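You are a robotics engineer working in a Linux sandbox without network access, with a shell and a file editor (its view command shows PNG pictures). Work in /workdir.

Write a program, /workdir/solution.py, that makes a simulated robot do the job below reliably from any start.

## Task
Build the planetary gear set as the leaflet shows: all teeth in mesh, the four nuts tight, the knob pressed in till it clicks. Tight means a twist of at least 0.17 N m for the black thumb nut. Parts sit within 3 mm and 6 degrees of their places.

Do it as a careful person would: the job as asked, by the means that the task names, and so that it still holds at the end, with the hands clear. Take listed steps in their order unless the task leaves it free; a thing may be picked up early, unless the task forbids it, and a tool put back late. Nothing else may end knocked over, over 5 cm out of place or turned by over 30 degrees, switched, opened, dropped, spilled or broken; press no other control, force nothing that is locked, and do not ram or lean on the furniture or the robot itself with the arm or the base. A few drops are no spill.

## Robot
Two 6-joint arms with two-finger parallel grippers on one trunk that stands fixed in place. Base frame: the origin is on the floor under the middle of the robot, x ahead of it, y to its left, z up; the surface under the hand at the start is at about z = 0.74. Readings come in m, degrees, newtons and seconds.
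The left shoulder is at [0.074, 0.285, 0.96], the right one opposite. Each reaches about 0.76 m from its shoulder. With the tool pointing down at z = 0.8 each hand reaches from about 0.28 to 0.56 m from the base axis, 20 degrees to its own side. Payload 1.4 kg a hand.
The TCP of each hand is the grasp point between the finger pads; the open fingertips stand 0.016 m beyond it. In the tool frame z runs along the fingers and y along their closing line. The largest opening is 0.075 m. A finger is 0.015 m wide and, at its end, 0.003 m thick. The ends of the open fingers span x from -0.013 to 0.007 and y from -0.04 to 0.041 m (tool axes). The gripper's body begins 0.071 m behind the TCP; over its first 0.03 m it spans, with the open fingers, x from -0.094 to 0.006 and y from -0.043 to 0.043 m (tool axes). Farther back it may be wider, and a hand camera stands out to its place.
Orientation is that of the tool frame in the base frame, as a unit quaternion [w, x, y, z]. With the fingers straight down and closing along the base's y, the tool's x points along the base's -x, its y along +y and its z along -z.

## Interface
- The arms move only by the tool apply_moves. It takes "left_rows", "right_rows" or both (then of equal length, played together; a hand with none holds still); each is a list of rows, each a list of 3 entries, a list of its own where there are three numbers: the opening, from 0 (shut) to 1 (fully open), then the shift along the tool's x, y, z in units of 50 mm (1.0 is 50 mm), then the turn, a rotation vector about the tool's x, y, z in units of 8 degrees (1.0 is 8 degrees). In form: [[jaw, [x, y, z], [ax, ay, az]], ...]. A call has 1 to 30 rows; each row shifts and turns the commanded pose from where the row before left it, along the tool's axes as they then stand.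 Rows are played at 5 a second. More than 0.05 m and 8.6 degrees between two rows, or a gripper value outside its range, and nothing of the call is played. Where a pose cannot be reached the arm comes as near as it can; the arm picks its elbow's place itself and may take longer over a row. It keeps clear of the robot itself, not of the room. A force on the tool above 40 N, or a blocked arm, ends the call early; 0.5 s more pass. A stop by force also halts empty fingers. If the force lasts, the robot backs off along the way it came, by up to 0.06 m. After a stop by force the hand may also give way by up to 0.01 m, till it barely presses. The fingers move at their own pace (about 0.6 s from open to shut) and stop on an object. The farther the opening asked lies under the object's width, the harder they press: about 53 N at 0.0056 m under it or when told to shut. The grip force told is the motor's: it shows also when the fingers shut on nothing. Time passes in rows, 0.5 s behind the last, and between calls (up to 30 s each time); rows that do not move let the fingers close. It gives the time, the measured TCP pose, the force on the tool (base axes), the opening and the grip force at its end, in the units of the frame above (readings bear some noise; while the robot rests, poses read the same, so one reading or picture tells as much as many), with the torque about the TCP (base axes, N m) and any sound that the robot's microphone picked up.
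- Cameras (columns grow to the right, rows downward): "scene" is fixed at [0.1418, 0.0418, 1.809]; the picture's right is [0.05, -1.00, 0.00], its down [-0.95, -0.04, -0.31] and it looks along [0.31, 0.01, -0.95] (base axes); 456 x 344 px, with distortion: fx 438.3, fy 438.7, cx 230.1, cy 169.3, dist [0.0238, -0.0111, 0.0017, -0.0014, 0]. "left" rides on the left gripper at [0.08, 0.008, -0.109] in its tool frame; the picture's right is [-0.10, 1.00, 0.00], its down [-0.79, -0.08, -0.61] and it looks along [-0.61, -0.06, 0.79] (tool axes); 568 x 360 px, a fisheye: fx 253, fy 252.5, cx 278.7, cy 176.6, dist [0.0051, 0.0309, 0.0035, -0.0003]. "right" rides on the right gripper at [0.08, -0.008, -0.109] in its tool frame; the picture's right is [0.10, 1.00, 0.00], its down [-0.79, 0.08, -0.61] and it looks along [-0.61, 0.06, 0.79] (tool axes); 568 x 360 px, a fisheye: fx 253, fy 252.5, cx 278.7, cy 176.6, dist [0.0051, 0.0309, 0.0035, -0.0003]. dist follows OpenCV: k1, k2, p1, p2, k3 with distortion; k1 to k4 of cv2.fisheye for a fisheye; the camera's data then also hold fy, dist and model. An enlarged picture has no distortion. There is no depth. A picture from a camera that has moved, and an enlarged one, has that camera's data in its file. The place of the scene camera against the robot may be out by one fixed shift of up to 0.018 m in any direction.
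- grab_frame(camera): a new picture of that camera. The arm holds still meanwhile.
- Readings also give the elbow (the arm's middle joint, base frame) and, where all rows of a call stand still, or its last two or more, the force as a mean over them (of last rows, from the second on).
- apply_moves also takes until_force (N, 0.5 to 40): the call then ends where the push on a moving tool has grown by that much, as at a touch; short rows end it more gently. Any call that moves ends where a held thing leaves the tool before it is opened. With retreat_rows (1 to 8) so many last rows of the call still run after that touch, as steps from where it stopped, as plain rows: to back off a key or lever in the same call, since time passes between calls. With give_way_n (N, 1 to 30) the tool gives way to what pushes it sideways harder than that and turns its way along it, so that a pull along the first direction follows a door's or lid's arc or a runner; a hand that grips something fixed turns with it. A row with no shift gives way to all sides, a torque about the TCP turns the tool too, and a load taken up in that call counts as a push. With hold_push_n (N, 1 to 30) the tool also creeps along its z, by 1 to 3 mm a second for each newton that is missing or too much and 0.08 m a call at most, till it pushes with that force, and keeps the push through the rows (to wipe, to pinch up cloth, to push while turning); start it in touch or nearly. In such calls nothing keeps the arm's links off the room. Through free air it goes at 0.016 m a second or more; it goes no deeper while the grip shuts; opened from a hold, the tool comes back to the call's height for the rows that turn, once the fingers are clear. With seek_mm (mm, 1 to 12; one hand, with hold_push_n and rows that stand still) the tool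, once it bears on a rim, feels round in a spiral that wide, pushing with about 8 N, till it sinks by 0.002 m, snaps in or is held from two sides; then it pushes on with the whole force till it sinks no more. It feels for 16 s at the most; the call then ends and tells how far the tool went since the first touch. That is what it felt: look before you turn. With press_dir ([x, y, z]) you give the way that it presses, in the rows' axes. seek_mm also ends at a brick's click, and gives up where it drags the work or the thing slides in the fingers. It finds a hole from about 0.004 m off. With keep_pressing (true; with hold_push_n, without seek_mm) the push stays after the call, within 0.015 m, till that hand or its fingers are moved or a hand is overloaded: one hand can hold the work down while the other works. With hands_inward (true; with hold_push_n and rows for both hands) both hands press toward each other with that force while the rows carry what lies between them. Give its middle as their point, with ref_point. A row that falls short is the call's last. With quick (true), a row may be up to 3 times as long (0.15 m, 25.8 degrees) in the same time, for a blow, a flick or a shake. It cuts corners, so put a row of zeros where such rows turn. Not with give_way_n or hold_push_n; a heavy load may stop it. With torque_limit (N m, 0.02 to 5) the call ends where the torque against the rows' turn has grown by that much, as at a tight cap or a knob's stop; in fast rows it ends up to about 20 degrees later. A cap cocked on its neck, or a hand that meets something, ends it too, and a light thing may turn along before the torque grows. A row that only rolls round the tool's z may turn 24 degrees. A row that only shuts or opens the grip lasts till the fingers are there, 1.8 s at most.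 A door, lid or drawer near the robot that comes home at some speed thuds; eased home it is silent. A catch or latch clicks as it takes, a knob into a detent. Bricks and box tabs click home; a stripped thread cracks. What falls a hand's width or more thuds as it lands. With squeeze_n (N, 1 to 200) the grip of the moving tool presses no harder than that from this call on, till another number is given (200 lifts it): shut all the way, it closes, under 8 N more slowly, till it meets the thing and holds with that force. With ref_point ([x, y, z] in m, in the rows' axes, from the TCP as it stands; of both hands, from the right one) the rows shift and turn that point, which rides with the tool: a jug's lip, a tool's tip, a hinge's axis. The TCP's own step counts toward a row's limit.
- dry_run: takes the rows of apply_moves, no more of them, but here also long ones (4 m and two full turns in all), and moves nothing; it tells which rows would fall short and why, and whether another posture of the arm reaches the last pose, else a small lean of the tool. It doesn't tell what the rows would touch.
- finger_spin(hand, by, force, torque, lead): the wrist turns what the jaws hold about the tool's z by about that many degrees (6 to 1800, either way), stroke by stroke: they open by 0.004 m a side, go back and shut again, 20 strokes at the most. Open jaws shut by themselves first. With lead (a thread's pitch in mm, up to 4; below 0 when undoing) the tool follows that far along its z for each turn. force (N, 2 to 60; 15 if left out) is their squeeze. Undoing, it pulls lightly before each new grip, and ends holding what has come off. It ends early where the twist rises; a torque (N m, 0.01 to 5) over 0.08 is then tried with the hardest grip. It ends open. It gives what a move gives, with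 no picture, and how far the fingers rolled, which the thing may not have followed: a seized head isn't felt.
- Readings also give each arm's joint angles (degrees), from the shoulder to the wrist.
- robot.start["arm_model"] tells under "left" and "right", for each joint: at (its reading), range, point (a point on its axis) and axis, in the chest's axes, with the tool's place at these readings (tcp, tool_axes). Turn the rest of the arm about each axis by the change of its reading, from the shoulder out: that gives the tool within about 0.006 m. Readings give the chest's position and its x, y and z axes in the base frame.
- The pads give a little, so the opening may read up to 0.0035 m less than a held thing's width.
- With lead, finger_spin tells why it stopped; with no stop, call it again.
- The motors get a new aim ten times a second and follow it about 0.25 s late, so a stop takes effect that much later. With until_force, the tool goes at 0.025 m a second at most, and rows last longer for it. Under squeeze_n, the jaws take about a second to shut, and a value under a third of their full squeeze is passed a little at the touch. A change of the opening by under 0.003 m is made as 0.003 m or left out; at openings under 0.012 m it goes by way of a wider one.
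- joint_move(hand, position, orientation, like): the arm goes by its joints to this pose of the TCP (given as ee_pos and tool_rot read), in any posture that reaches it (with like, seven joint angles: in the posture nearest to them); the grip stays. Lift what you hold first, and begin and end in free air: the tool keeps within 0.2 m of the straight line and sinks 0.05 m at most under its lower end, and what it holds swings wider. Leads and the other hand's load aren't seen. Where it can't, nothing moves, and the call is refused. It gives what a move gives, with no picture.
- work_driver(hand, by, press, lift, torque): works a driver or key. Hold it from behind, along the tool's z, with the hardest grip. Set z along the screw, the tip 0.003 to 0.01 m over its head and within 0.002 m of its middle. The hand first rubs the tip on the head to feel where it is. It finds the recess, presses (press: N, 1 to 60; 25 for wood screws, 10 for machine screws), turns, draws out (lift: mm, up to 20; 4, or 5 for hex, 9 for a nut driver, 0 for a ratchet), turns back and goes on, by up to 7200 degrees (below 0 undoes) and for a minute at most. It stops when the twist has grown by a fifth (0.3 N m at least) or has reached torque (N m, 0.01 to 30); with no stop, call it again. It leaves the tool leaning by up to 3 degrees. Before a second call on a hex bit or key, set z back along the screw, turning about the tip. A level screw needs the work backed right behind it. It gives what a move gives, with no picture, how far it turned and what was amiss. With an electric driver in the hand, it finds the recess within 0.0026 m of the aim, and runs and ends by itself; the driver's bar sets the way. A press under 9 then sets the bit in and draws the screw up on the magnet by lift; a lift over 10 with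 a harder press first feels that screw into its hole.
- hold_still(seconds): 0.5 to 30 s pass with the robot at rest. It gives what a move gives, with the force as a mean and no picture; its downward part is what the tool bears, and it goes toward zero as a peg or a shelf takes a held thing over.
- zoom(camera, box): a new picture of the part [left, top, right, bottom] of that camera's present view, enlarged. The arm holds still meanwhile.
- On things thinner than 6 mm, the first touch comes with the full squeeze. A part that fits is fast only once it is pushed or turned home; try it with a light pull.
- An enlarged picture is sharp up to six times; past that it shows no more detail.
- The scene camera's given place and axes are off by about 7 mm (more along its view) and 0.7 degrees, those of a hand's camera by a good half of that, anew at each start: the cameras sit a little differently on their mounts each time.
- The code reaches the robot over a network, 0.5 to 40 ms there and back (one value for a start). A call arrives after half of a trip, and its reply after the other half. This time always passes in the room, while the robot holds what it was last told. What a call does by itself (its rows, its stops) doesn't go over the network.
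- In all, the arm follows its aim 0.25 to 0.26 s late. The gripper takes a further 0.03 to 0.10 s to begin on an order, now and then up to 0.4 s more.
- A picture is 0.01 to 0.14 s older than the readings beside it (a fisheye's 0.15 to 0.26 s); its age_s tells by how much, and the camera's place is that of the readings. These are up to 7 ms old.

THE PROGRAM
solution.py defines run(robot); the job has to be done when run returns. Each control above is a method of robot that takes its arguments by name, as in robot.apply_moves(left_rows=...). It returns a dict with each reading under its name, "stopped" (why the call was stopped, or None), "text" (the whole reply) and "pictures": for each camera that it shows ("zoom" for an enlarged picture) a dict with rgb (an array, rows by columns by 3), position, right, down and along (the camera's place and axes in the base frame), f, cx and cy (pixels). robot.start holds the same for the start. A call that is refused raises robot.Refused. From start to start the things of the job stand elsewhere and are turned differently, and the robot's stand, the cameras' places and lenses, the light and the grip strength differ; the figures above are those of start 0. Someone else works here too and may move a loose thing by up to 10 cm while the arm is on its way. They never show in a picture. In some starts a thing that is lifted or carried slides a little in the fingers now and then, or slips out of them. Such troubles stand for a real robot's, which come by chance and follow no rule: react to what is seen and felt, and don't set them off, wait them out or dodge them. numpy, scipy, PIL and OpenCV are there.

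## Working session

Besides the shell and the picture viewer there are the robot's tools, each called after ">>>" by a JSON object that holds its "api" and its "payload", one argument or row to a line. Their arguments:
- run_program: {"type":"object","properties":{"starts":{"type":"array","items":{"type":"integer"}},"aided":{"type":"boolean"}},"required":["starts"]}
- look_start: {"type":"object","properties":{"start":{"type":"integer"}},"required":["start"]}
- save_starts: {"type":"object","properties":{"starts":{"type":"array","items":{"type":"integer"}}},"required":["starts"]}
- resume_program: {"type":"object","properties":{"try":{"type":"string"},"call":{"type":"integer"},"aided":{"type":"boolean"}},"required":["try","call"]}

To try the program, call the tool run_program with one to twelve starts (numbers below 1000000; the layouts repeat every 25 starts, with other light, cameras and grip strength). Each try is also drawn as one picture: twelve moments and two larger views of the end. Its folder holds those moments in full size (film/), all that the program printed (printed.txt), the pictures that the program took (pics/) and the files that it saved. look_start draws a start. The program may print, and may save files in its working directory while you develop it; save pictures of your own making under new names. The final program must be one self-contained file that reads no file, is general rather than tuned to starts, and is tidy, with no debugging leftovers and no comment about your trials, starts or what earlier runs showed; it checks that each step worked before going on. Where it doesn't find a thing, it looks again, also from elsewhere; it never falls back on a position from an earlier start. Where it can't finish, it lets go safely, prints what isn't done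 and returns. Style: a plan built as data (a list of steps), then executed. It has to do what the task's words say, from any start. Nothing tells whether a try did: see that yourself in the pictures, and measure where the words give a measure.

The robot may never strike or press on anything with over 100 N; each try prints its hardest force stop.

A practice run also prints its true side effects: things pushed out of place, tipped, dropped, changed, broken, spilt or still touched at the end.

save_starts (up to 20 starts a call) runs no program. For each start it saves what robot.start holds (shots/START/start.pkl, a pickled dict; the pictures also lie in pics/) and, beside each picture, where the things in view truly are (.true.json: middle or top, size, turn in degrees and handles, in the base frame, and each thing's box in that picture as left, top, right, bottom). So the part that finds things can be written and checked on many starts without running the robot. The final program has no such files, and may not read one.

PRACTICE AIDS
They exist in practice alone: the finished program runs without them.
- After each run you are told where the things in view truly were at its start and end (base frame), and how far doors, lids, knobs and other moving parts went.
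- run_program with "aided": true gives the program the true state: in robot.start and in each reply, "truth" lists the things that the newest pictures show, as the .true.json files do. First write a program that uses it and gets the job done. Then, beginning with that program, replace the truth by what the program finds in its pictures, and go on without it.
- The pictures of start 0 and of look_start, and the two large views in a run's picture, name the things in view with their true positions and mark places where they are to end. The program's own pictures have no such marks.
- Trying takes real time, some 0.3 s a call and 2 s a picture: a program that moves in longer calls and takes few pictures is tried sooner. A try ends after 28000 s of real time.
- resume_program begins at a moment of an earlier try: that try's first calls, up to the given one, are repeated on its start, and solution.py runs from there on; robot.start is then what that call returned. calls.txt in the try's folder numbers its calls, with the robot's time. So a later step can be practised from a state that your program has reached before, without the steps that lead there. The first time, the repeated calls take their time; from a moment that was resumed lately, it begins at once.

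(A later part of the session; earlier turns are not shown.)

```bash
cd /workdir && wc -l src/* dev/*.py exp/* && cat src/70_builder.py
```

```text
   120 src/10_geometry.py
   232 src/20_shapes.py
   378 src/30_vision.py
   258 src/40_arm.py
   137 src/50_bench.py
    53 src/60_moves.py
    99 src/65_grasps.py
   454 src/70_builder.py
     2 src/90_run.py
    95 dev/base.py
     9 dev/build.py
    11 dev/calls.py
    11 dev/data.py
    12 dev/data2.py
    41 dev/dims.py
    12 dev/fits.py
   105 dev/harness.py
    11 dev/joints.py
    32 dev/kin.py
    56 dev/kinerr.py
    11 dev/ld.py
    24 dev/lib.py
    16 dev/montage.py
    12 dev/offline.py
   186 dev/old_shapes.py
    49 dev/opt_shapes.py
    21 dev/rec.py
    16 dev/recal.py
    28 dev/t_backlash.py
    21 dev/t_backlash2.py
    18 dev/t_base.py
    19 dev/t_base2.py
    19 dev/t_basedim.py
    34 dev/t_cal.py
    15 dev/t_dims2.py
    49 dev/t_finger.py
     7 dev/t_lag.py
    26 dev/t_lag2.py
    27 dev/t_leaf.py
     6 dev/t_look.py
     9 dev/t_noise.py
    16 dev/t_plan.py
     8 dev/t_pull.py
    13 dev/t_rec.py
    14 dev/t_rec2.py
    23 dev/t_shapes.py
    22 dev/t_spots.py
    15 dev/t_tri.py
    30 exp/e1.py
    48 exp/e2.py
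    34 exp/e3.py
     9 exp/e4.py
    11 exp/e5.py
  2984 total
# ---------------------------------------------------------------- the plan

@dataclass(frozen=True, eq=False)
class Step:
    """One part of the leaflet: its spot on the base, the heights in mm of its underside when it is home and
    where it meets something on the way down, and what is done to it then."""
    shape: Shape
    spot: np.ndarray
    seat: float
    gates: tuple
    finish: str = "rest"


CENTRE = np.zeros(3)
PLAN = [Step(RING, CENTRE, PLATE, (PLATE + 3,)),
        *(Step(BUSHING, stud, PLATE, (STUD_TOP,)) for stud in STUDS),
        *(Step(PLANET, stud, PLATE, (STUD_TOP, PLATE + 26, PLATE + 16)) for stud in STUDS),
        Step(SUN, CENTRE, PLATE, (PLATE + 12,)),
        Step(BRIDGE, CENTRE, PLATE + 26, (STUD_TOP,)),
        *(Step(NUT, stud, PLATE + 36, (STUD_TOP,), "screw") for stud in STUDS),
        Step(KNOB, CENTRE, PLATE + 14, (PLATE + 36, PLATE + 24), "press")]


# ---------------------------------------------------------------- the work

AXES = np.r_[np.eye(3), -np.eye(3)]
SPARE_SPOTS = [(0.3, 0.19), (0.32, 0.25), (0.26, 0.17), (0.3, 0.47)]
NUDGES = [(0, 0, 0), (1.5, 0, 5), (-1.5, 0, -5), (0, 1.5, 10), (0, -1.5, -10), (3, 0, 15), (-3, 0, 0)]
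WORK_SPOT = np.array([0.31, 0.0, TABLE])
SURVEY = {"left": [(0.39, 0.2, 0), (0.47, 0.22, 18), (0.47, 0.44, 18), (0.39, 0.48, 0)],
          "right": [(0.39, -0.08, 0), (0.47, -0.12, 18), (0.47, -0.32, 18), (0.39, -0.33, 0)]}


class Trouble(Exception):
    """A step did not work out; it is worth another try."""


class Builder:
    def __init__(self, robot):
        self.robot, self.bench = robot, Bench()
        self.arms = [Arm(robot, side) for side in SHOULDERS]
        self.sightings, self.stand = [], 0

    # ---- moving

    def park(self, arm):
        rest = aimed([0.27, 0.4 * arm.sign, 0.96])
        if norm(arm.tool[:3, 3] - rest[:3, 3]) > 0.04:
            travel(arm, rest, self.bench.relief(), 0)

    def go(self, arm, target, without=None):
        """Travels to a pose, with the other hand out of the way."""
        if target is None:
            raise Trouble("no pose within reach")
        for other in self.arms:
            if other is not arm:
                self.park(other)
        if not travel(arm, target, self.bench.relief(without)):
            raise Trouble("the arm was stopped on its way")

    def nearer_arm(self, point):
        return min(self.arms, key=lambda arm: norm(point - SHOULDERS[arm.side]))

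    def overlook(self, arm, x, y, lean):
        """A wide picture from high above the table."""
        arm.opening = FULL_OPENING
        self.go(arm, aimed([x, y, 0.93], heading(np.array([x, y, 0]) - SHOULDERS[arm.side]) / 2, lean * DEG))
        return arm.glance()

    # ---- the base, and calibration by it

    def check_camera(self, arm):
        for shift in (0.0, 0.05, -0.05):
            view = self.overlook(arm, 0.3 + shift, arm.sign * (0.24 + shift), -5)
            arm.gains = arm.gains * white_balance(view)
            if arm.find_fingers(arm.zoom(carry(arm.tool, [[0, 0.05, 0.016], [0, -0.05, 0.016], [0, 0, -0.03]]), 1.15)):
                return
        raise Trouble("the fingers were not made out")

    def rim_in(self, arm, view):
        votes, middle = Plan(view, TABLE + 0.013, arm.fingers()).rim()
        if votes > 0.21:
            self.bench.base = pose(np.eye(3) if self.bench.base is None else self.bench.base[:3, :3], [*middle[:2], TABLE])
        return votes > 0.21

    def find_base(self):
        spots = [(0.43, 0.14, 10), (0.43, -0.05, 10), (0.34, 0.1, 0), (0.34, -0.1, 0), (0.47, 0.28, 18), (0.47, -0.2, 18)]
        for spot in spots:
            arm = self.nearer_arm(np.array(spot))
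            if self.rim_in(arm, self.overlook(arm, *spot)):
                return
        raise Trouble("the base was not found")

    def base_view(self, arm):
        return arm.zoom(carry(self.bench.base, np.c_[circle(0.1, 8), np.full(8, 0.02)]), 1.0)

    def sight_base(self, arm, level=True, extra=()):
        """Measures the base from where the hand is; extra lists more parts on it. Returns the picture, or None if that failed."""
        bench, view = self.bench, self.base_view(arm)
        if view is None:
            return None
        guess = pose(rz(spin(bench.base)), [*bench.base[:2, 3], TABLE]) if level else bench.base
        model = BASE.carrying([(step.shape, frame) for step, frame in bench.built.items() if step.shape in (BUSHING, BRIDGE)])
        others = [(step.shape, guess @ frame) for step, frame in bench.built.items() if step.shape not in (BUSHING, BRIDGE)]
        others += [(shape, guess @ frame) for shape, frame in extra] + arm.in_view()
        options = dict(shift=np.array([20, 20, 1 if level else 20]) * MM, turn=np.array([0.25, 0.25, 5] if level else [4, 4, 4]) * DEG)
        fit = fit_shape([view], model, guess, others, (3, 2, 1.3, 0.8), **options)
        if fit.score < 0.6 or not level:
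            starts = [shifted(guess, offset) for offset in [np.zeros(3), *np.c_[circle(0.014, 4), np.zeros(4)]]]
            rough = max((fit_shape([view], model, start, others, (14, 9, 5, 3), **options) for start in starts), key=Fit.merit)
            rough = fit_spins([view], model, rough.frame, others, reaches=(2.4, 1.5), **options)
            fit = max(fit, fit_shape([view], model, rough.frame, others, (1.5, 1, 0.8), **options), key=Fit.merit)
        keep("base", view, [(BASE, fit.frame)] + [(a, fit.frame @ b) for a, b in model.riders] + others, fit.score)  #dev
        note("  base", fit.score, gap6(difference(fit.frame, guess)))  #dev
        if fit.score < 0.45:
            return None
        bench.base = fit.frame @ pose(rz(-np.round(wrap(spin(fit.frame) - spin(guess)) / BASE.period) * BASE.period))
        return view

    def calibrate_arm(self, arm, looks, distance):
        """Sights the base from several sides and solves for the arm's and the camera's errors."""
        arm.opening, count = FULL_OPENING, 0
        for aside, lean in looks:
            target = viewpoint(arm, self.bench.base[:3, 3] + UP * 0.015, (0.025, 0, distance), self.bench, aside * DEG * arm.sign, lean * DEG)
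            if target is None:
                continue
            self.go(arm, target)
            if view := self.sight_base(arm, False) or self.rim_in(arm, arm.glance()) and self.sight_base(arm, False):
                seen = inverse(view.frame) @ self.bench.base
                self.sightings.append((arm, view.angles, seen, self.stand))
                misses = calibrate(self.arms, self.sightings)
                self.bench.base = arm.tool_at(view.angles) @ arm.mount @ seen
                count += 1
        if count < 2:
            raise Trouble("the base could not be measured")
        return misses

    def pull_base(self):
        """Draws the base by its nearest stud toward where both hands reach it from above."""
        def measure(arm, thing):
            if not self.sight_base(arm):
                raise Trouble("the base is not where it was")
            thing.frame = bench.base @ pose(position=spot)

        bench, way = self.bench, (WORK_SPOT - self.bench.base[:3, 3]) * [1, 1, 0]
        spot = max(STUDS, key=lambda stud: way @ bench.base[:3, :3] @ stud)
        stud, end = Thing(STUD, bench.base @ pose(position=spot)), WORK_SPOT + 0.032 * unit(way)
        purpose = Purpose("pull", 0, [(0, pose(stud.frame[:3, :3], end))], 0.05, 45, False)
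        grasp = choose_grasp(self.arms, stud, [purpose], bench, BASE)
        if grasp is None:
            raise Trouble("the base is out of reach")
        arm = grasp.arm
        self.take_hold(stud, grasp, measure)
        start, way = arm.tool, (end - stud.frame[:3, 3]) * [1, 1, 0]
        for offset in (way * [0.85, 0, 0], way):
            target = shifted(start, offset)
            if not arm.glide(target, pace=0.012, push=4.5 * unit((target - arm.goal)[:3, 3]), rest=1):
                break
        bench.base = shifted(bench.base, (arm.tool - start)[:3, 3] * [1, 1, 0])
        self.stand += 1
        self.let_go(arm, grasp.opening, 0.05)

    def prepare(self):
        """Gets to know the cameras, the arms and the table, and brings the base within easy reach."""
        for arm in self.arms:
            self.park(arm)
        for arm in self.arms:
            self.check_camera(arm)
        self.find_base()
        first = self.nearer_arm(self.bench.base[:3, 3])
        for arm in sorted(self.arms, key=lambda arm: arm is not first):
            self.calibrate_arm(arm, [(0, 10), (-35, 25), (35, 0)], 0.15)
        self.survey()
        for _ in range(3):
            if norm((self.bench.base[:3, 3] - WORK_SPOT)[:2]) < 0.04:
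                break
            self.pull_base()
            self.calibrate_arm(self.arms[0], [(0, 0), (-50, 20)], 0.12)
            note("pulled", self.bench.base[:3, 3] / MM, spin(self.bench.base) / DEG)  #dev
        self.calibrate_arm(self.arms[0], [(0, 35), (50, 10), (20, -20)], 0.12)
        misses = self.calibrate_arm(self.arms[1], [(0, 0), (-50, 20), (0, 35), (50, 10), (20, -20)], 0.12)
        note("calibrated", gap6(np.sqrt((misses ** 2).mean(0))))  #dev
        self.bench.loose = []
        self.survey()

    # ---- finding parts

    def wanted(self):
        return [step.shape for step in PLAN if step not in self.bench.built]

    def survey(self):
        views = [(self.overlook(arm, *spot), arm.fingers()) for arm in self.arms for spot in SURVEY[arm.side]]
< truncated lines 273-290 >
...ame, shape.middle) - thing.middle) / MM)  #dev
            if fit.score < 0.48:
                return False
            moved = norm(carry(fit.frame, shape.middle) - thing.middle)
            thing.frame, thing.measured = fit.frame, True
            if tilt(fit.frame) < (5 if shape is BUSHING else 2.5) * DEG:
                thing.frame = turned(fit.frame, swing(fit.frame[:3, 2], UP), thing.middle)
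            if moved < 0.014:
                break
        return True

    def examine(self, thing):
        """Takes a close look at a loose part. If it is not there, forgets it and notes what is around instead."""
        bench, arm, views = self.bench, self.nearer_arm(thing.middle), []
        spot = (0.02, 0, 0.11) if thing.shape.size > 0.08 else (0, 0, 0.07)
        for aside in (0, 40 * DEG * arm.sign):
            arm.opening = FULL_OPENING
            if (target := viewpoint(arm, thing.middle, spot, bench, aside)) is not None:
                self.go(arm, target)
                if self.measure(arm, thing):
                    bench.loose = [other for other in bench.loose if other is thing or norm((other.middle - thing.middle)[:2]) > 9 * MM]
                    return True
                views.append((arm.glance(), arm.fingers()))
        bench.loose.remove(thing)
        bench.empty_spots.append((thing.shape, thing.middle))
        bench.note_parts(views, [thing.shape] * self.wanted().count(thing.shape))
        return False

    def find(self, shape):
        """A measured loose part of this kind."""
        for _ in range(5):
            if not self.bench.parts(shape):
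                self.survey()
            for thing in sorted(self.bench.parts(shape), key=lambda thing: (thing.failures, thing.middle[0] - 0.1 * thing.votes))[:1]:
                if self.examine(thing):
                    return thing
        raise Trouble(f"no {shape.name} was found")

    # ---- taking and letting go

    def take_hold(self, thing, grasp, measure):
        """Closes the fingers on a part, after a last look from just above it."""
        arm, hold = grasp.arm, HOLDS[thing.shape]
        lift = max(0.02, 10 * MM - self.bench.relief().room(carry(thing.frame @ grasp.grip, hand_skin(hold.width * MM)), 3 * MM))
        arm.opening = grasp.opening
        self.go(arm, shifted(thing.frame @ grasp.grip, UP * lift))
        measure(arm, thing)
        tool = thing.frame @ grasp.grip
        arm.glide(shifted(tool, UP * lift * 0.7), tool, pace=0.009, rest=1)
        note("  down", gap6(difference(tool, arm.tool)))  #dev
        arm.settle(tool, UP * 0.01, 0.9 * MM, 3)
        in_hand = inverse(arm.tool) @ thing.frame
        arm.set_opening(0, squeeze_n=hold.squeeze)
        note("  grip", gap6(difference(tool, arm.tool)), "width", arm.width / MM)  #dev
        if abs(arm.width / MM - hold.width + 0.5) > 2.5:
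            self.let_go(arm, grasp.opening, lift)
            raise Trouble(f"the {thing.shape.name} was not gripped")
        arm.held = Thing(thing.shape, shifted(in_hand, [0, -carry(in_hand, grasp.centre)[1], 0]))

    def let_go(self, arm, opening, lift):
        arm.relax()
        arm.set_opening(opening, 2)
        arm.held = None
        arm.glide(shifted(arm.goal, UP * lift), pace=0.01)

    def still_there(self, arm, thing):
        before = thing.frame
        if not self.measure(arm, thing) or np.abs(difference(thing.frame, before, thing.shape.middle) / np.repeat([8 * MM, 8 * DEG], 3)).max() > 1:
            raise Trouble(f"the {thing.shape.name} is not where it was")

    def sight_held(self, arm):
        """Measures how the part sits in the fingers."""
        shape, guess = arm.held.shape, arm.tool @ arm.held.frame
        if abs(arm.width / MM - HOLDS[shape].width) > 3.5:
            raise Trouble(f"the {shape.name} has left the fingers")
        view, others = arm.zoom(carry(guess, shape.points), 1.4), self.bench.assembly() + [arm.fingers()]
        guess = view.frame @ inverse(arm.mount) @ arm.held.frame
        fit = fit_shape([view], shape, guess, others, (3, 2, 1, 0.6), 2 * MM, 3 * DEG)
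        if fit.score < 0.55:
            starts = [turned(guess, rot(arm.tool[:3, 1] * angle * DEG), carry(arm.tool, UP * 0.01)) for angle in (-24, -12, 0, 12, 24)]
            fit = max([fit] + [fit_spins([view], shape, start, others, reaches=(7, 5, 3, 2, 1, 0.6), shift=6 * MM) for start in starts], key=Fit.merit)
        keep("held", view, [(shape, fit.frame)], fit.score)  #dev
        note("  held", fit.score, gap6(np.kron(np.eye(2), arm.tool[:3, :3].T) @ difference(fit.frame, guess, shape.middle)))  #dev
        if fit.score > 0.4:
            arm.held.frame = arm.mount @ inverse(view.frame) @ fit.frame

    def spare_places(self, thing):
        """Where a part can be set down on the bare table for a better grip: standing, or as it lies."""
        relief, shape, standing, lying = self.bench.relief(thing), thing.shape, [], []
        for (x, y), arm in product(SPARE_SPOTS, self.arms):
            point = np.array([x, y * arm.sign, TABLE])
            if relief.room(point[None], round(shape.radius + 0.03, 2)) > -MM and self.nearer_arm(thing.middle) is arm:
                for turn in np.arange(0, 360, 20) * DEG:
                    standing.append((0, pose(rz(turn), point)))
                    frame = resting(shape, shifted(turned(thing.frame, rz(turn), thing.middle), point - thing.middle), TABLE)
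                    lying.append((2 * frame[:3, 2] @ unit(point - SHOULDERS[arm.side] * [1, 1, 0] - UP * TABLE), frame))
        return [Purpose("stand", 4, standing), Purpose("lay", 10, lying, any_turn=False)]

    def put_down(self, arm, purpose):
        """Sets the held part on the table."""
        shape, width = arm.held.shape, HOLDS[arm.held.shape].width * MM
        for lift in (0.03, 0.012):
            _, target, opening = best_placing(arm, inverse(arm.held.frame), width, purpose, self.bench.relief())
            self.go(arm, None if target is None else shifted(target, UP * lift) @ inverse(arm.held.frame))
            self.sight_held(arm)
        arm.glide(shifted(target, -UP * 1.5 * MM) @ inverse(arm.held.frame), pace=0.005, rest=1)
        thing = Thing(shape, resting(shape, arm.tool @ arm.held.frame, TABLE), measured=True)
        self.let_go(arm, opening, 0.03)
        self.bench.loose.append(thing)
        return thing

    def fetch(self, step):
        """Takes a part for this step, setting it down for a new grip where need be. Returns the arm that has it."""
        thing = self.find(step.shape)
        for _ in range(4):
            purposes, thing.failures = [self.fitting(step)] + self.spare_places(thing), thing.failures + 1
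            if thing.shape is BUSHING and thing.frame[:3, 2] @ (unit(thing.middle - SHOULDERS[self.nearer_arm(thing.middle).side])) > 0:
                thing.frame = thing.frame @ pose(rx(np.pi), 2 * BUSHING.middle)
            grasp = choose_grasp(self.arms, thing, purposes, self.bench, thing)
            if grasp is None:
                break
            arm = grasp.arm
            note(" grasp", arm.side, grasp.purpose.name, "lean", 180 - tilt(thing.frame @ grasp.grip) / DEG, "in part", 180 - tilt(grasp.grip) / DEG, "open", grasp.opening / MM)  #dev
            self.take_hold(thing, grasp, self.still_there)
            self.bench.loose.remove(thing)
            arm.glide(shifted(arm.goal, UP * 0.025), pace=0.008)
            if grasp.purpose is purposes[0]:
                return arm
            thing = self.put_down(arm, grasp.purpose)
            if not self.examine(thing):
                break
        raise Trouble(f"there is no good grip on the {step.shape.name}")

    # ---- fitting parts

    def meshing_turn(self, step):
        """The turn on the base at which a gear's teeth fall into the gaps of those that are there."""
        built = [(other.shape, frame) for other, frame in self.bench.built.items()]
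        if step.shape is PLANET:
            ring, way = built[0][1], heading(step.spot)
            return way + 3 * wrap(spin(ring) - way, RING.period) + ring[:3, 3] @ flat(way + np.pi / 2) / (18 * MM)
        turns = np.array([2 * heading(frame[:3, 3]) - spin(frame) for shape, frame in built if shape is PLANET]) + SUN.period / 2
        return np.angle(np.exp(12j * turns).sum()) / 12

    def fitting(self, step):
        """The poses in which a step's part is home."""
        if step.shape in (PLANET, SUN):
            turns = self.meshing_turn(step) + np.arange(12) * step.shape.period
        else:
            turns = np.arange(45, 405, 90 if step.shape is BRIDGE else 15) * DEG
        seats = [(0, self.bench.base @ pose(rz(turn), step.spot + UP * step.seat * MM)) for turn in turns]
        return Purpose("fit", 0, seats, (step.gates[0] - step.seat + 8) * MM, 0 if step.finish == "screw" else 90, step.shape is not BRIDGE)

    def line_up(self, arm, step):
        """Brings the held part just above its first gate, by sight. Returns its pose when home, and the opening to let go with."""
        purpose, width = self.fitting(step), HOLDS[step.shape].width * MM
        _, seat, opening = best_placing(arm, shifted(inverse(arm.held.frame), UP * 2 * MM), width, purpose, self.bench.relief())
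        if seat is None:
            raise Trouble(f"the {step.shape.name} sits badly in the fingers")
        place, above = inverse(self.bench.base) @ seat, pose(position=UP * (purpose.lift - 4 * MM))
        self.go(arm, shifted(seat @ above, UP * 2 * MM) @ inverse(arm.held.frame))
        self.sight_held(arm)
        for attempt in range(7):
            if not self.sight_base(arm):
                raise Trouble("the base is not where it was")
            seat = self.bench.base @ place
            if step.shape not in (PLANET, SUN, BRIDGE):
                seat = seat @ pose(rz(spin(inverse(seat) @ arm.tool @ arm.held.frame)))
            miss = difference(seat @ above, arm.tool @ arm.held.frame)
            note(" miss", gap6(miss), true_miss(arm, step))  #dev
            if norm(miss[:2]) < (0.7 + 0.15 * attempt) * MM and norm(miss[3:]) < (1 + 0.25 * attempt) * DEG:
                return seat, opening
            target = seat @ above @ inverse(arm.held.frame)
            if np.abs(miss / np.repeat([4 * MM, 2.5 * DEG], 3)).max() > 1:
                arm.glide(target, pace=0.004, rest=1)
            arm.settle(target, arm.held.frame[:3, 3], 0.4 * MM, 2)
        raise Trouble(f"the {step.shape.name} could not be lined up")

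    def lower(self, arm, step, seat):
        """Lets the held part down gate by gate, feeling for the way in where it stops. True once it is down."""
        def height():
            return (arm.tool @ arm.held.frame - seat)[2, 3]

        def at(level, nudge=(0, 0, 0)):
            offset = rz(heading(arm.tool[:3, 0])) @ [nudge[0] * MM, nudge[1] * MM, level]
            return shifted(seat @ pose(rz(nudge[2] * DEG * (step.shape in (PLANET, SUN)))), offset) @ inverse(arm.held.frame)

        last = {"rest": step.seat, "screw": step.gates[0] - 1.5, "press": step.gates[-1] - 3}[step.finish]
        for level in sorted({(max(gate - 7, last) - step.seat) * MM for gate in (*step.gates, 0)}, reverse=True):
            arm.glide(at(level - 1 * MM), pace=0.004, rest=1)
            note(" lower", level / MM, "at", height() / MM, gap6(difference(arm.tool @ arm.held.frame, seat))[[0, 1, 3, 4, 5]], arm.reply[f"{arm.side}_contact_force"])  #dev
            for nudge in NUDGES:
                if (stuck := height()) < level + 2 * MM:
                    break
                if any(nudge):
                    arm.play(arm.line(at(stuck + 2.5 * MM), 0.004) + arm.line(at(stuck + 2.5 * MM, nudge), 0.002), 1)
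                arm.glide(at(stuck - 2 * MM, nudge), pace=0.002, push=(0, 0, -4), rest=1)
                note("  nudge", nudge, "at", height() / MM, gap6(difference(arm.tool @ arm.held.frame, seat))[[0, 1, 3, 4, 5]])  #dev
                if height() < stuck - 2.5 * MM:
                    arm.glide(at(level - 1 * MM), pace=0.004, rest=1)
            if height() > level + 2 * MM:
                return False
        return True

    def inspect(self, arm, step, frame):
        """Looks how a part that was let go sits on the base, and notes how the gears stand. Returns its frame there, if it is seen."""
        bench = self.bench
        if not (wide := self.sight_base(arm, extra=[(step.shape, frame)])):
            return None
        guess, others = bench.base @ frame, bench.assembly() + [arm.fingers()]
        view, play = arm.zoom(carry(guess, step.shape.points), 1.6), 1.5 if step.shape is RING else 0.4
        starts = [shifted(guess, UP * rise * MM) for rise in np.arange(0, step.gates[0] - step.seat + 3, 4)]
        options = dict(shift=np.array([play, play, 10]) * MM, turn=np.array([2, 2, 20]) * DEG)
        fit = max((fit_shape([view], step.shape, start, others, (3, 2, 1), **options) for start in starts), key=Fit.merit)
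        fit = fit_spins([view], step.shape, fit.frame, others, reaches=(2, 1, 0.6), **options) if step.shape in (RING, PLANET, SUN, NUT, KNOB) else fit
        keep("placed", view, [(step.shape, fit.frame)], fit.score)  #dev
        note(" placed", fit.score, gap6(difference(inverse(bench.base) @ fit.frame, frame)))  #dev
        if step.shape is PLANET:
            for other in [other for other in bench.built if other.shape in (RING, PLANET)]:
                around = bench.assembly(other) + [(step.shape, fit.frame), arm.fingers()]
                gear = fit_spins([wide], other.shape, bench.base @ bench.built[other], around, reaches=(2, 1, 0.7), shift=0.7 * MM, turn=np.array([0.3, 0.3, 20]) * DEG)
                note("  gear", gear.score, gap6(difference(inverse(bench.base) @ gear.frame, bench.built[other])))  #dev
                if gear.score > 0.4:
                    local = inverse(bench.base) @ gear.frame
                    bench.built[other] = pose(rz(spin(local)), [*local[:2, 3], PLATE * MM] if other.shape is RING else bench.built[other][:3, 3])
        return inverse(bench.base) @ fit.frame if fit.score > 0.45 else None

    def fit_part(self, step):
        arm = self.fetch(step)
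        seat, opening = self.line_up(arm, step)
        if not self.lower(arm, step, seat):
            raise Trouble(f"the {step.shape.name} does not go in")
        if step.finish != "rest":
            self.last = arm, seat, opening  #dev
            checkpoint(self)  #dev
            raise KeyboardInterrupt  #dev
        home = pose(rz(spin(inverse(self.bench.base) @ arm.tool @ arm.held.frame)), step.spot + UP * step.seat * MM)
        self.let_go(arm, opening, 0.05)
        arm.set_opening(FULL_OPENING, 3)
        found = self.inspect(arm, step, home)
        if found is None or abs(found[2, 3] - home[2, 3]) > 2 * MM:
            raise Trouble(f"the {step.shape.name} is not home")
        self.bench.built[step] = pose(rz(spin(found)), [*found[:2, 3], home[2, 3]] if step.shape is RING else home[:3, 3])
```

```bash
cd /workdir && cat src/40_arm.py src/60_moves.py
```

```text
# ---------------------------------------------------------------- the arms

SHOULDERS = {"left": np.array([0.06, 0.3, 0.96]), "right": np.array([0.06, -0.3, 0.96])}
JOINT_LOW = np.array([-120, -70, 26, -82, -80, -110]) * DEG
JOINT_HIGH = np.array([120, 110, 165, 82, 80, 110]) * DEG
STIFFNESS = np.array([80.0, 80, 80, 10, 10, 10])
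FRICTION = np.array([0.15, 0.7, 0.38, 0.25, 0.27, 0.3]) * DEG
BACKLASH = np.array([0.11, 0, 0, 0, 0.09, 0.1]) * DEG
DEAD_BAND = FRICTION + BACKLASH
RUN_UP_WAYS = np.array([1, 0, 0, 0, 1, 1])
MOST_SAG = 1.5 * DEG
FULL_OPENING = 75 * MM
POINTING_DOWN = np.diag([-1.0, 1.0, -1.0])


def links(side, angles):
    """The tool's pose, and a point and the axis of each joint."""
    first = pose(rz(angles[0]), SHOULDERS[side])
    second = first @ pose(ry(angles[1]), [0.02, 0, 0])
    third = second @ pose(ry(angles[2] - np.pi / 2), [0, 0, 0.264])
    fourth = third @ pose(ry(angles[3]), [0.245, 0, 0.06])
    fifth = fourth @ pose(rz(-angles[4]), [0.074, 0, 0])
    tool = fifth @ pose(rx(angles[5])) @ pose(ry(np.pi / 2), [0.1663, 0, -0.044])
    points = np.array([frame[:3, 3] for frame in (first, second, third, fourth, fifth, fifth)])
    return tool, points, np.array([UP, second[:3, 1], third[:3, 1], fourth[:3, 1], -fifth[:3, 2], fifth[:3, 0]])


def joint_angles(side, tool):
    """The angles that give a tool pose; where it is too far, those of the stretched arm."""
    wrist = carry(tool, [-0.044, 0, -0.1663]) - SHOULDERS[side]
    turn = heading(wrist)
    axes = rz(-turn) @ tool[:3, :3]
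    sway, pitch = -np.arcsin(np.clip(axes[1, 2], -1, 1)), np.arctan2(-axes[2, 2], axes[0, 2])
    out, up = np.hypot(*wrist[:2]) - 0.02 - 0.074 * np.cos(pitch), wrist[2] + 0.074 * np.sin(pitch)
    span, way = np.clip(np.hypot(out, up), 0.05, 0.5137), np.arctan2(out, up)
    lift = way - np.arccos((0.264 ** 2 + span ** 2 - 0.245 ** 2 - 0.06 ** 2) / (0.528 * span))
    forearm = np.arctan2(0.264 * np.cos(lift) - span * np.cos(way), span * np.sin(way) - 0.264 * np.sin(lift)) + np.arctan2(0.06, 0.245)
    roll = (ry(pitch) @ rz(-sway)).T @ axes @ ry(-np.pi / 2)
    return np.array([turn, lift, forearm - lift + np.pi / 2, pitch - forearm, sway, np.arctan2(roll[2, 1], roll[1, 1])])


def joint_rates(side, angles, point):
    """How a point that rides with the tool shifts and turns with each joint."""
    _, points, axes = links(side, angles)
    return np.hstack([np.cross(axes, point - points), axes]).T


def aimed(position, facing=0.0, lean=0.0):
    """A tool pose that points down, with the camera behind it as seen along facing, and leans that way."""
    return pose(rz(facing) @ ry(-lean) @ POINTING_DOWN, position)


def camera_pose(picture):
    left, _, right = np.linalg.svd(np.array([picture["right"], picture["down"], picture["along"]]).T)
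    return pose(left @ right, picture["position"])


class Arm:
    """One arm, driven in true poses: it allows for its joints' offsets and for their friction."""

    def __init__(self, robot, side):
        self.robot, self.side, self.sign = robot, side, 1 if side == "left" else -1
        self.offsets, self.sag, self.trend, self.lag, self.slack = np.zeros((5, 6))
        self.held, self.gains, self.in_step = None, np.ones(3), True
        self.take(robot.start)
        self.opening = self.width
        self.command = self.aim = self.angles
        self.lens = robot.grab_frame(camera=side)["pictures"][side]
        self.given_mount = inverse(links(side, self.angles)[0]) @ camera_pose(self.lens)
        self.mount = self.finger_mount = self.given_mount

    def take(self, reply):
        """Notes a reply's readings; the rounded pose and joint angles together are finer than either."""
        w, x, y, z = reply[f"{self.side}_tool_rot"]
        read = pose(Rotation.from_quat([x, y, z, w]).as_matrix(), reply[f"{self.side}_ee_pos"])
        angles = (np.array(reply[f"{self.side}_joint angles"])[[0, 1, 3, 4, 5, 6]] - [0, 0, 0, 0, 90, 0]) * DEG
        angles *= [-self.sign, 1, 1, 1, -self.sign, -self.sign]
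        tool = links(self.side, angles)[0]
        weights = np.repeat([1 / (0.06 * MM), 1 / (0.06 * DEG)], 3) * 0.03 * DEG
        rates = weights[:, None] * joint_rates(self.side, angles, tool[:3, 3])
        self.motors = angles + np.linalg.solve(rates.T @ rates + np.eye(6), rates.T @ (weights * difference(read, tool)))
        self.width, self.reply = reply[f"{self.side}_grip_width"], reply
        return reply

    @property
    def angles(self):
        return self.motors - self.slack

    def tool_at(self, angles):
        return links(self.side, angles + self.offsets)[0]

    @property
    def tool(self):
        return self.tool_at(self.angles)

    @property
    def goal(self):
        return self.tool_at(self.aim)

    def solve(self, tool):
        """The joint readings for a pose, or for the nearest one that is within reach."""
        return np.clip(joint_angles(self.side, tool) - self.offsets, JOINT_LOW, JOINT_HIGH)

    def strain(self, tool):
        """How awkward a pose is for the arm; infinite where it is out of reach."""
        angles = self.solve(tool)
        leeway = np.minimum(angles - JOINT_LOW, JOINT_HIGH - angles).min()
        if leeway <= 0:
            return np.inf
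        return max(0, 1 - leeway / (14 * DEG)) ** 2 + 0.5 * angles[4] ** 2 + 0.2 * angles[5] ** 2

    def play(self, commands, rest=0, **options):
        """Sends commanded joint angles as rows."""
        jaw = float(np.clip(self.opening / FULL_OPENING, 0, 1))
        rows, here, way = [], links(self.side, self.command)[0], np.zeros(6)
        slack, motors = self.slack, self.motors
        for command in commands:
            lag, way = self.lag + command - self.command, way + np.abs(command - self.command)
            self.lag = np.clip(lag, -FRICTION, FRICTION)
            self.slack = np.clip(self.slack + lag - self.lag, -BACKLASH, BACKLASH)
            there = links(self.side, command)[0]
            step = inverse(here) @ there
            turn = rotvec(step[:3, :3])
            count = int(max(norm(step[:3, 3]) / 0.048, norm(turn) / (8.3 * DEG))) + 1
            rows += [[jaw, (rot(turn * k / count).T @ step[:3, 3] / count / 0.05).tolist(), (turn / count / (8 * DEG)).tolist()]
                     for k in range(count)]
            here, self.command = there, command
        rows += [[jaw, [0, 0, 0], [0, 0, 0]]] * rest
        for first in range(0, len(rows), 30):
            reply = self.take(self.robot.apply_moves(**{f"{self.side}_rows": rows[first:first + 30]}, **options))
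            if reply["stopped"] or "out of reach" in reply["text"]:
                self.rebase()
                return False
        self.slack = np.where(way < 1.2 * DEG, np.clip(slack + self.motors - motors, -BACKLASH, BACKLASH), self.slack)
        return True

    def rebase(self):
        """After a stop or a move that the robot steered itself, goes on from where the arm is."""
        self.aim, self.command, self.trend, self.in_step = self.angles, self.angles + self.sag, np.zeros(6), False

    def get_in_step(self):
        """In free air, tells the robot the commanded pose outright."""
        self.aim, self.trend, self.sag = np.clip(self.aim, JOINT_LOW, JOINT_HIGH), np.zeros(6), np.clip(self.sag, -0.5 * DEG, 0.5 * DEG)
        self.command = self.aim + self.sag
        tool = links(self.side, self.command)[0]
        self.take(self.robot.joint_move(hand=self.side, position=tool[:3, 3].tolist(), like=list(self.reply[f"{self.side}_joint angles"]),
                                        orientation=np.roll(Rotation.from_matrix(tool[:3, :3]).as_quat(), 1).tolist()))
        self.in_step = True

    def learn_sag(self):
        """At rest in free air, what the joints lag beyond their friction is put down to sag."""
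        lag = self.command - self.angles - self.sag
        beyond = lag - np.clip(lag, -1.2 * DEAD_BAND, 1.2 * DEAD_BAND)
        self.sag = self.sag + 0.3 * beyond + 0.2 * (np.abs(self.trend) > 0.99) * (lag - DEAD_BAND * self.trend)

    def relax(self):
        """Takes the command back to where the arm is, so that it presses on nothing."""
        self.aim, self.trend = self.angles, np.zeros(6)
        return self.play([self.aim + self.sag])

    def lead(self, angles, push=(0, 0, 0)):
        """The command that brings the joints to these angles against their friction, with a push at the fingertips."""
        self.trend = np.clip(self.trend + (angles - self.aim) / (0.15 * DEG), -1, 1)
        self.aim = angles
        load = np.array(push) @ joint_rates(self.side, angles + self.offsets, carry(self.goal, UP * 0.02))[:3]
        return angles + self.sag + DEAD_BAND * self.trend + load / STIFFNESS

    def line(self, target, pace, push=(0, 0, 0)):
        start = self.goal
        turn = norm(rotvec(start[:3, :3].T @ target[:3, :3]))
        count = int(max(norm(target[:3, 3] - start[:3, 3]), turn * 0.27) / pace) + 1
        return [self.lead(self.solve(blend(start, target, (k + 1) / count)), push) for k in range(count)]

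    def glide(self, *targets, pace=0.03, push=(0, 0, 0), rest=0, **options):
        """Moves in straight lines, by pace metres a row."""
        return self.play([command for target in targets for command in self.line(target, pace, push)], rest, **options)

    def settle(self, target, point, tolerance, tries=4):
        """Brings a point of the tool to where the target pose has it, and returns how far off it is sideways.

        The arm comes slowly from a little above, so that each joint is dragged the same way and lags alike every time."""
        end = self.solve(target)
        run = end - self.solve(shifted(target, UP * 7 * MM))
        run = np.where(RUN_UP_WAYS == 0, np.sign(run), RUN_UP_WAYS) * np.maximum(np.abs(run), 0.6 * DEG)
        for attempt in range(tries):
            back = np.linspace(self.aim, end - run, int(norm(self.goal[:3, 3] - self.tool_at(end - run)[:3, 3]) / (3 * MM)) + 3)
            if not self.play([self.lead(angles) for angles in (*back[1:], *(end - run * np.linspace(1, 0, 18)[:, None] ** 1.3))], rest=1):
                return np.inf
            miss = difference(target, self.tool, point)
            note("   settle", gap6(miss))  #dev
            if norm(miss * [1, 1, 0.4, 0.04, 0.04, 0.03]) < tolerance * (1 + 0.15 * attempt) or attempt == tries - 1:
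                return norm(miss[:2])
            self.sag = np.clip(self.sag + (0.6 if attempt else 0.9) * (end - self.angles), -MOST_SAG, MOST_SAG)

    def set_opening(self, opening, rest=1, **options):
        self.opening = opening
        return self.play([], rest, **options)

    def view(self, picture):
        angles = joint_angles(self.side, camera_pose(picture) @ inverse(self.given_mount)) - self.slack
        return View(picture, self.tool_at(angles) @ self.mount, self.gains, angles)

    def glance(self):
        return self.view(self.robot.grab_frame(camera=self.side)["pictures"][self.side])

    def zoom(self, points, margin=1.2):
        """An enlarged picture of the place where these points are, or None if that is out of view."""
        pixels = View(self.lens, self.tool @ self.mount).project(points)
        low, high, bounds = pixels.min(0), pixels.max(0), np.array(self.lens["rgb"].shape[1::-1])
        half = np.clip((high - low).max() * margin / 2, 40, bounds.min() / 2)
        if ((low + high) / 2 < 0).any() or ((low + high) / 2 > bounds).any():
            return None
        middle = np.clip((low + high) / 2, half, bounds - half)
        box = np.r_[middle - half, middle + half].round().astype(int).tolist()
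        return self.view(self.robot.zoom(camera=self.side, box=box)["pictures"]["zoom"])

    def fingers(self):
        return finger_shape(round(self.width, 4)), self.tool

    def in_view(self):
        """What the hand itself puts before its camera."""
        return [self.fingers()] + ([(self.held.shape, self.tool @ self.held.frame)] if self.held else [])

    def find_fingers(self, view):
        """Corrects the camera's place on the hand from a picture of the open fingers."""
        tool = view.frame @ inverse(self.mount)
        fits = [fit_shape([view], finger_shape(round(self.width, 4)), shifted(tool, view.frame[:3, 2] * depth), (), (9, 6, 4, 2, 1, 0.6),
                          10 * MM, 0.4 * DEG) for depth in (-14 * MM, 0, 14 * MM)]
        best = max(fits, key=Fit.merit)
        if best.score > 0.5:
            self.mount = self.finger_mount = inverse(best.frame) @ view.frame
        return best.score > 0.5


def calibrate(arms, sightings):
    """Finds the joints' offsets and the cameras' mounts that make all sightings of the level base agree.

    A sighting is (arm, joint angles, the base in the camera's frame, the number of the place where it stood).
    """
    spread = np.r_[np.array([1, 1, 1.2, 1.5, 2.5, 4]) * DEG, [0.5 * MM] * 3, [0.4 * DEG] * 3]
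    noise = np.array([0.5 * MM, 0.6 * MM, 0.6 * MM, 0.15 * DEG, 0.15 * DEG, 0.2 * DEG])
    places = {place: arm.tool_at(angles) @ arm.mount @ seen for arm, angles, seen, place in sightings}

    def misses(values):
        for arm, own in zip(arms, values[:12 * len(arms)].reshape(-1, 12) * spread):
            arm.offsets, arm.mount = own[:6], shifted(turned(arm.finger_mount, rot(own[9:]), UP * 16 * MM), own[6:9])
        level = {place: pose(rz(spin(frame) + turn * DEG), np.r_[frame[:2, 3] + np.array([x, y]) * MM, TABLE])
                 for (place, frame), (x, y, turn) in zip(places.items(), values[12 * len(arms):].reshape(-1, 3))}
        gaps = [difference(arm.tool_at(angles) @ arm.mount @ seen, level[place]) for arm, angles, seen, place in sightings]
        gaps = np.array(gaps)
        gaps[:, 5] = wrap(gaps[:, 5], BASE.period)
        return np.r_[(gaps / noise).ravel(), values[:12 * len(arms)]]

    start = np.r_[np.ravel([np.r_[arm.offsets / spread[:6], np.zeros(6)] for arm in arms]), np.zeros(3 * len(places))]
    rough = least_squares(misses, start, loss="soft_l1", f_scale=3, max_nfev=8).x
    return misses(least_squares(misses, rough, loss="cauchy", f_scale=2, max_nfev=12).x)[:6 * len(sightings)].reshape(-1, 6) * noise


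# ---------------------------------------------------------------- getting about

def travel(arm, target, relief, rest=2):
    """Takes the hand and what it holds to a pose, as low as is clear. True if nothing stopped it."""
    cloud = hand_skin(arm.width, arm.opening)[::3]
    if arm.held:
        cloud = np.vstack([cloud, carry(arm.held.frame, arm.held.shape.points)])

    def raised(frame, lift):
        return arm.tool_at(arm.solve(shifted(frame, UP * lift)))

    def lift_for(frame):
        lift = 0.0
        while lift < 0.15 and (room := relief.room(carry(raised(frame, lift), cloud), 14 * MM)) < 14 * MM:
            lift += min(16 * MM - room, 0.03)
        return lift

    if not arm.in_step:
        arm.glide(raised(arm.goal, lift_for(arm.goal) + 5 * MM), pace=0.012)
        arm.get_in_step()
    start, first, last = arm.goal, arm.aim, arm.solve(target)
    target = arm.tool_at(last)
    count = int(max(norm(target[:3, 3] - start[:3, 3]) / 0.025, np.abs(last - first).max() / (7 * DEG))) + 1
    frames = [pose(arm.tool_at(first + (last - first) * share)[:3, :3], blend(start, target, share)[:3, 3])
              for share in np.linspace(0, 1, count + 1)]
    lifts = maximum_filter1d([lift_for(frame) for frame in frames], 5, mode="nearest")
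    way = [raised(frame, lift) for frame, lift in zip(frames, lifts)]
    commands = arm.line(way[0], 0.02) * (2 if lifts[0] > 0 else 0)
    commands = commands[:len(commands) // 2] + commands[-1:]
    commands += [command for frame in way[1:] for command in arm.line(frame, 0.04)]
    if lifts[-1] > 0:
        commands += arm.line(way[-1], 0.02) + arm.line(target, 0.015)
    if not arm.play(commands, rest):
        return False
    arm.learn_sag()
    return True


def viewpoint(arm, point, spot, bench, aside=0.0, lean=0.0):
    """A clear pose from which the camera sees a point at about that spot of the tool's frame, or None."""
    cloud, relief, options = hand_skin(FULL_OPENING)[::3], bench.relief(), []
    radial = heading(point - SHOULDERS[arm.side])
    for back, turn, tip in product((0, 0.025, 0.05, 0.09), np.array([0, -20, 20, -45, 45, -70, 70]) * DEG, np.arange(-20, 50, 10) * DEG):
        cost = back / 0.03 + abs(turn) / (35 * DEG) + abs(tip - lean) / (30 * DEG)
        if options and cost > min(options)[0]:
            continue
        tool = aimed(point, radial + aside + turn, tip) @ pose(position=-np.array(spot) - UP * back)
        cost += arm.strain(tool)
        if cost < np.inf and relief.room(carry(tool, cloud), 10 * MM) > 10 * MM and bench.furniture.shows(carry(tool, arm.mount[:3, 3]), point):
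            options.append((cost, len(options), tool))
    return min(options)[2] if options else None
```

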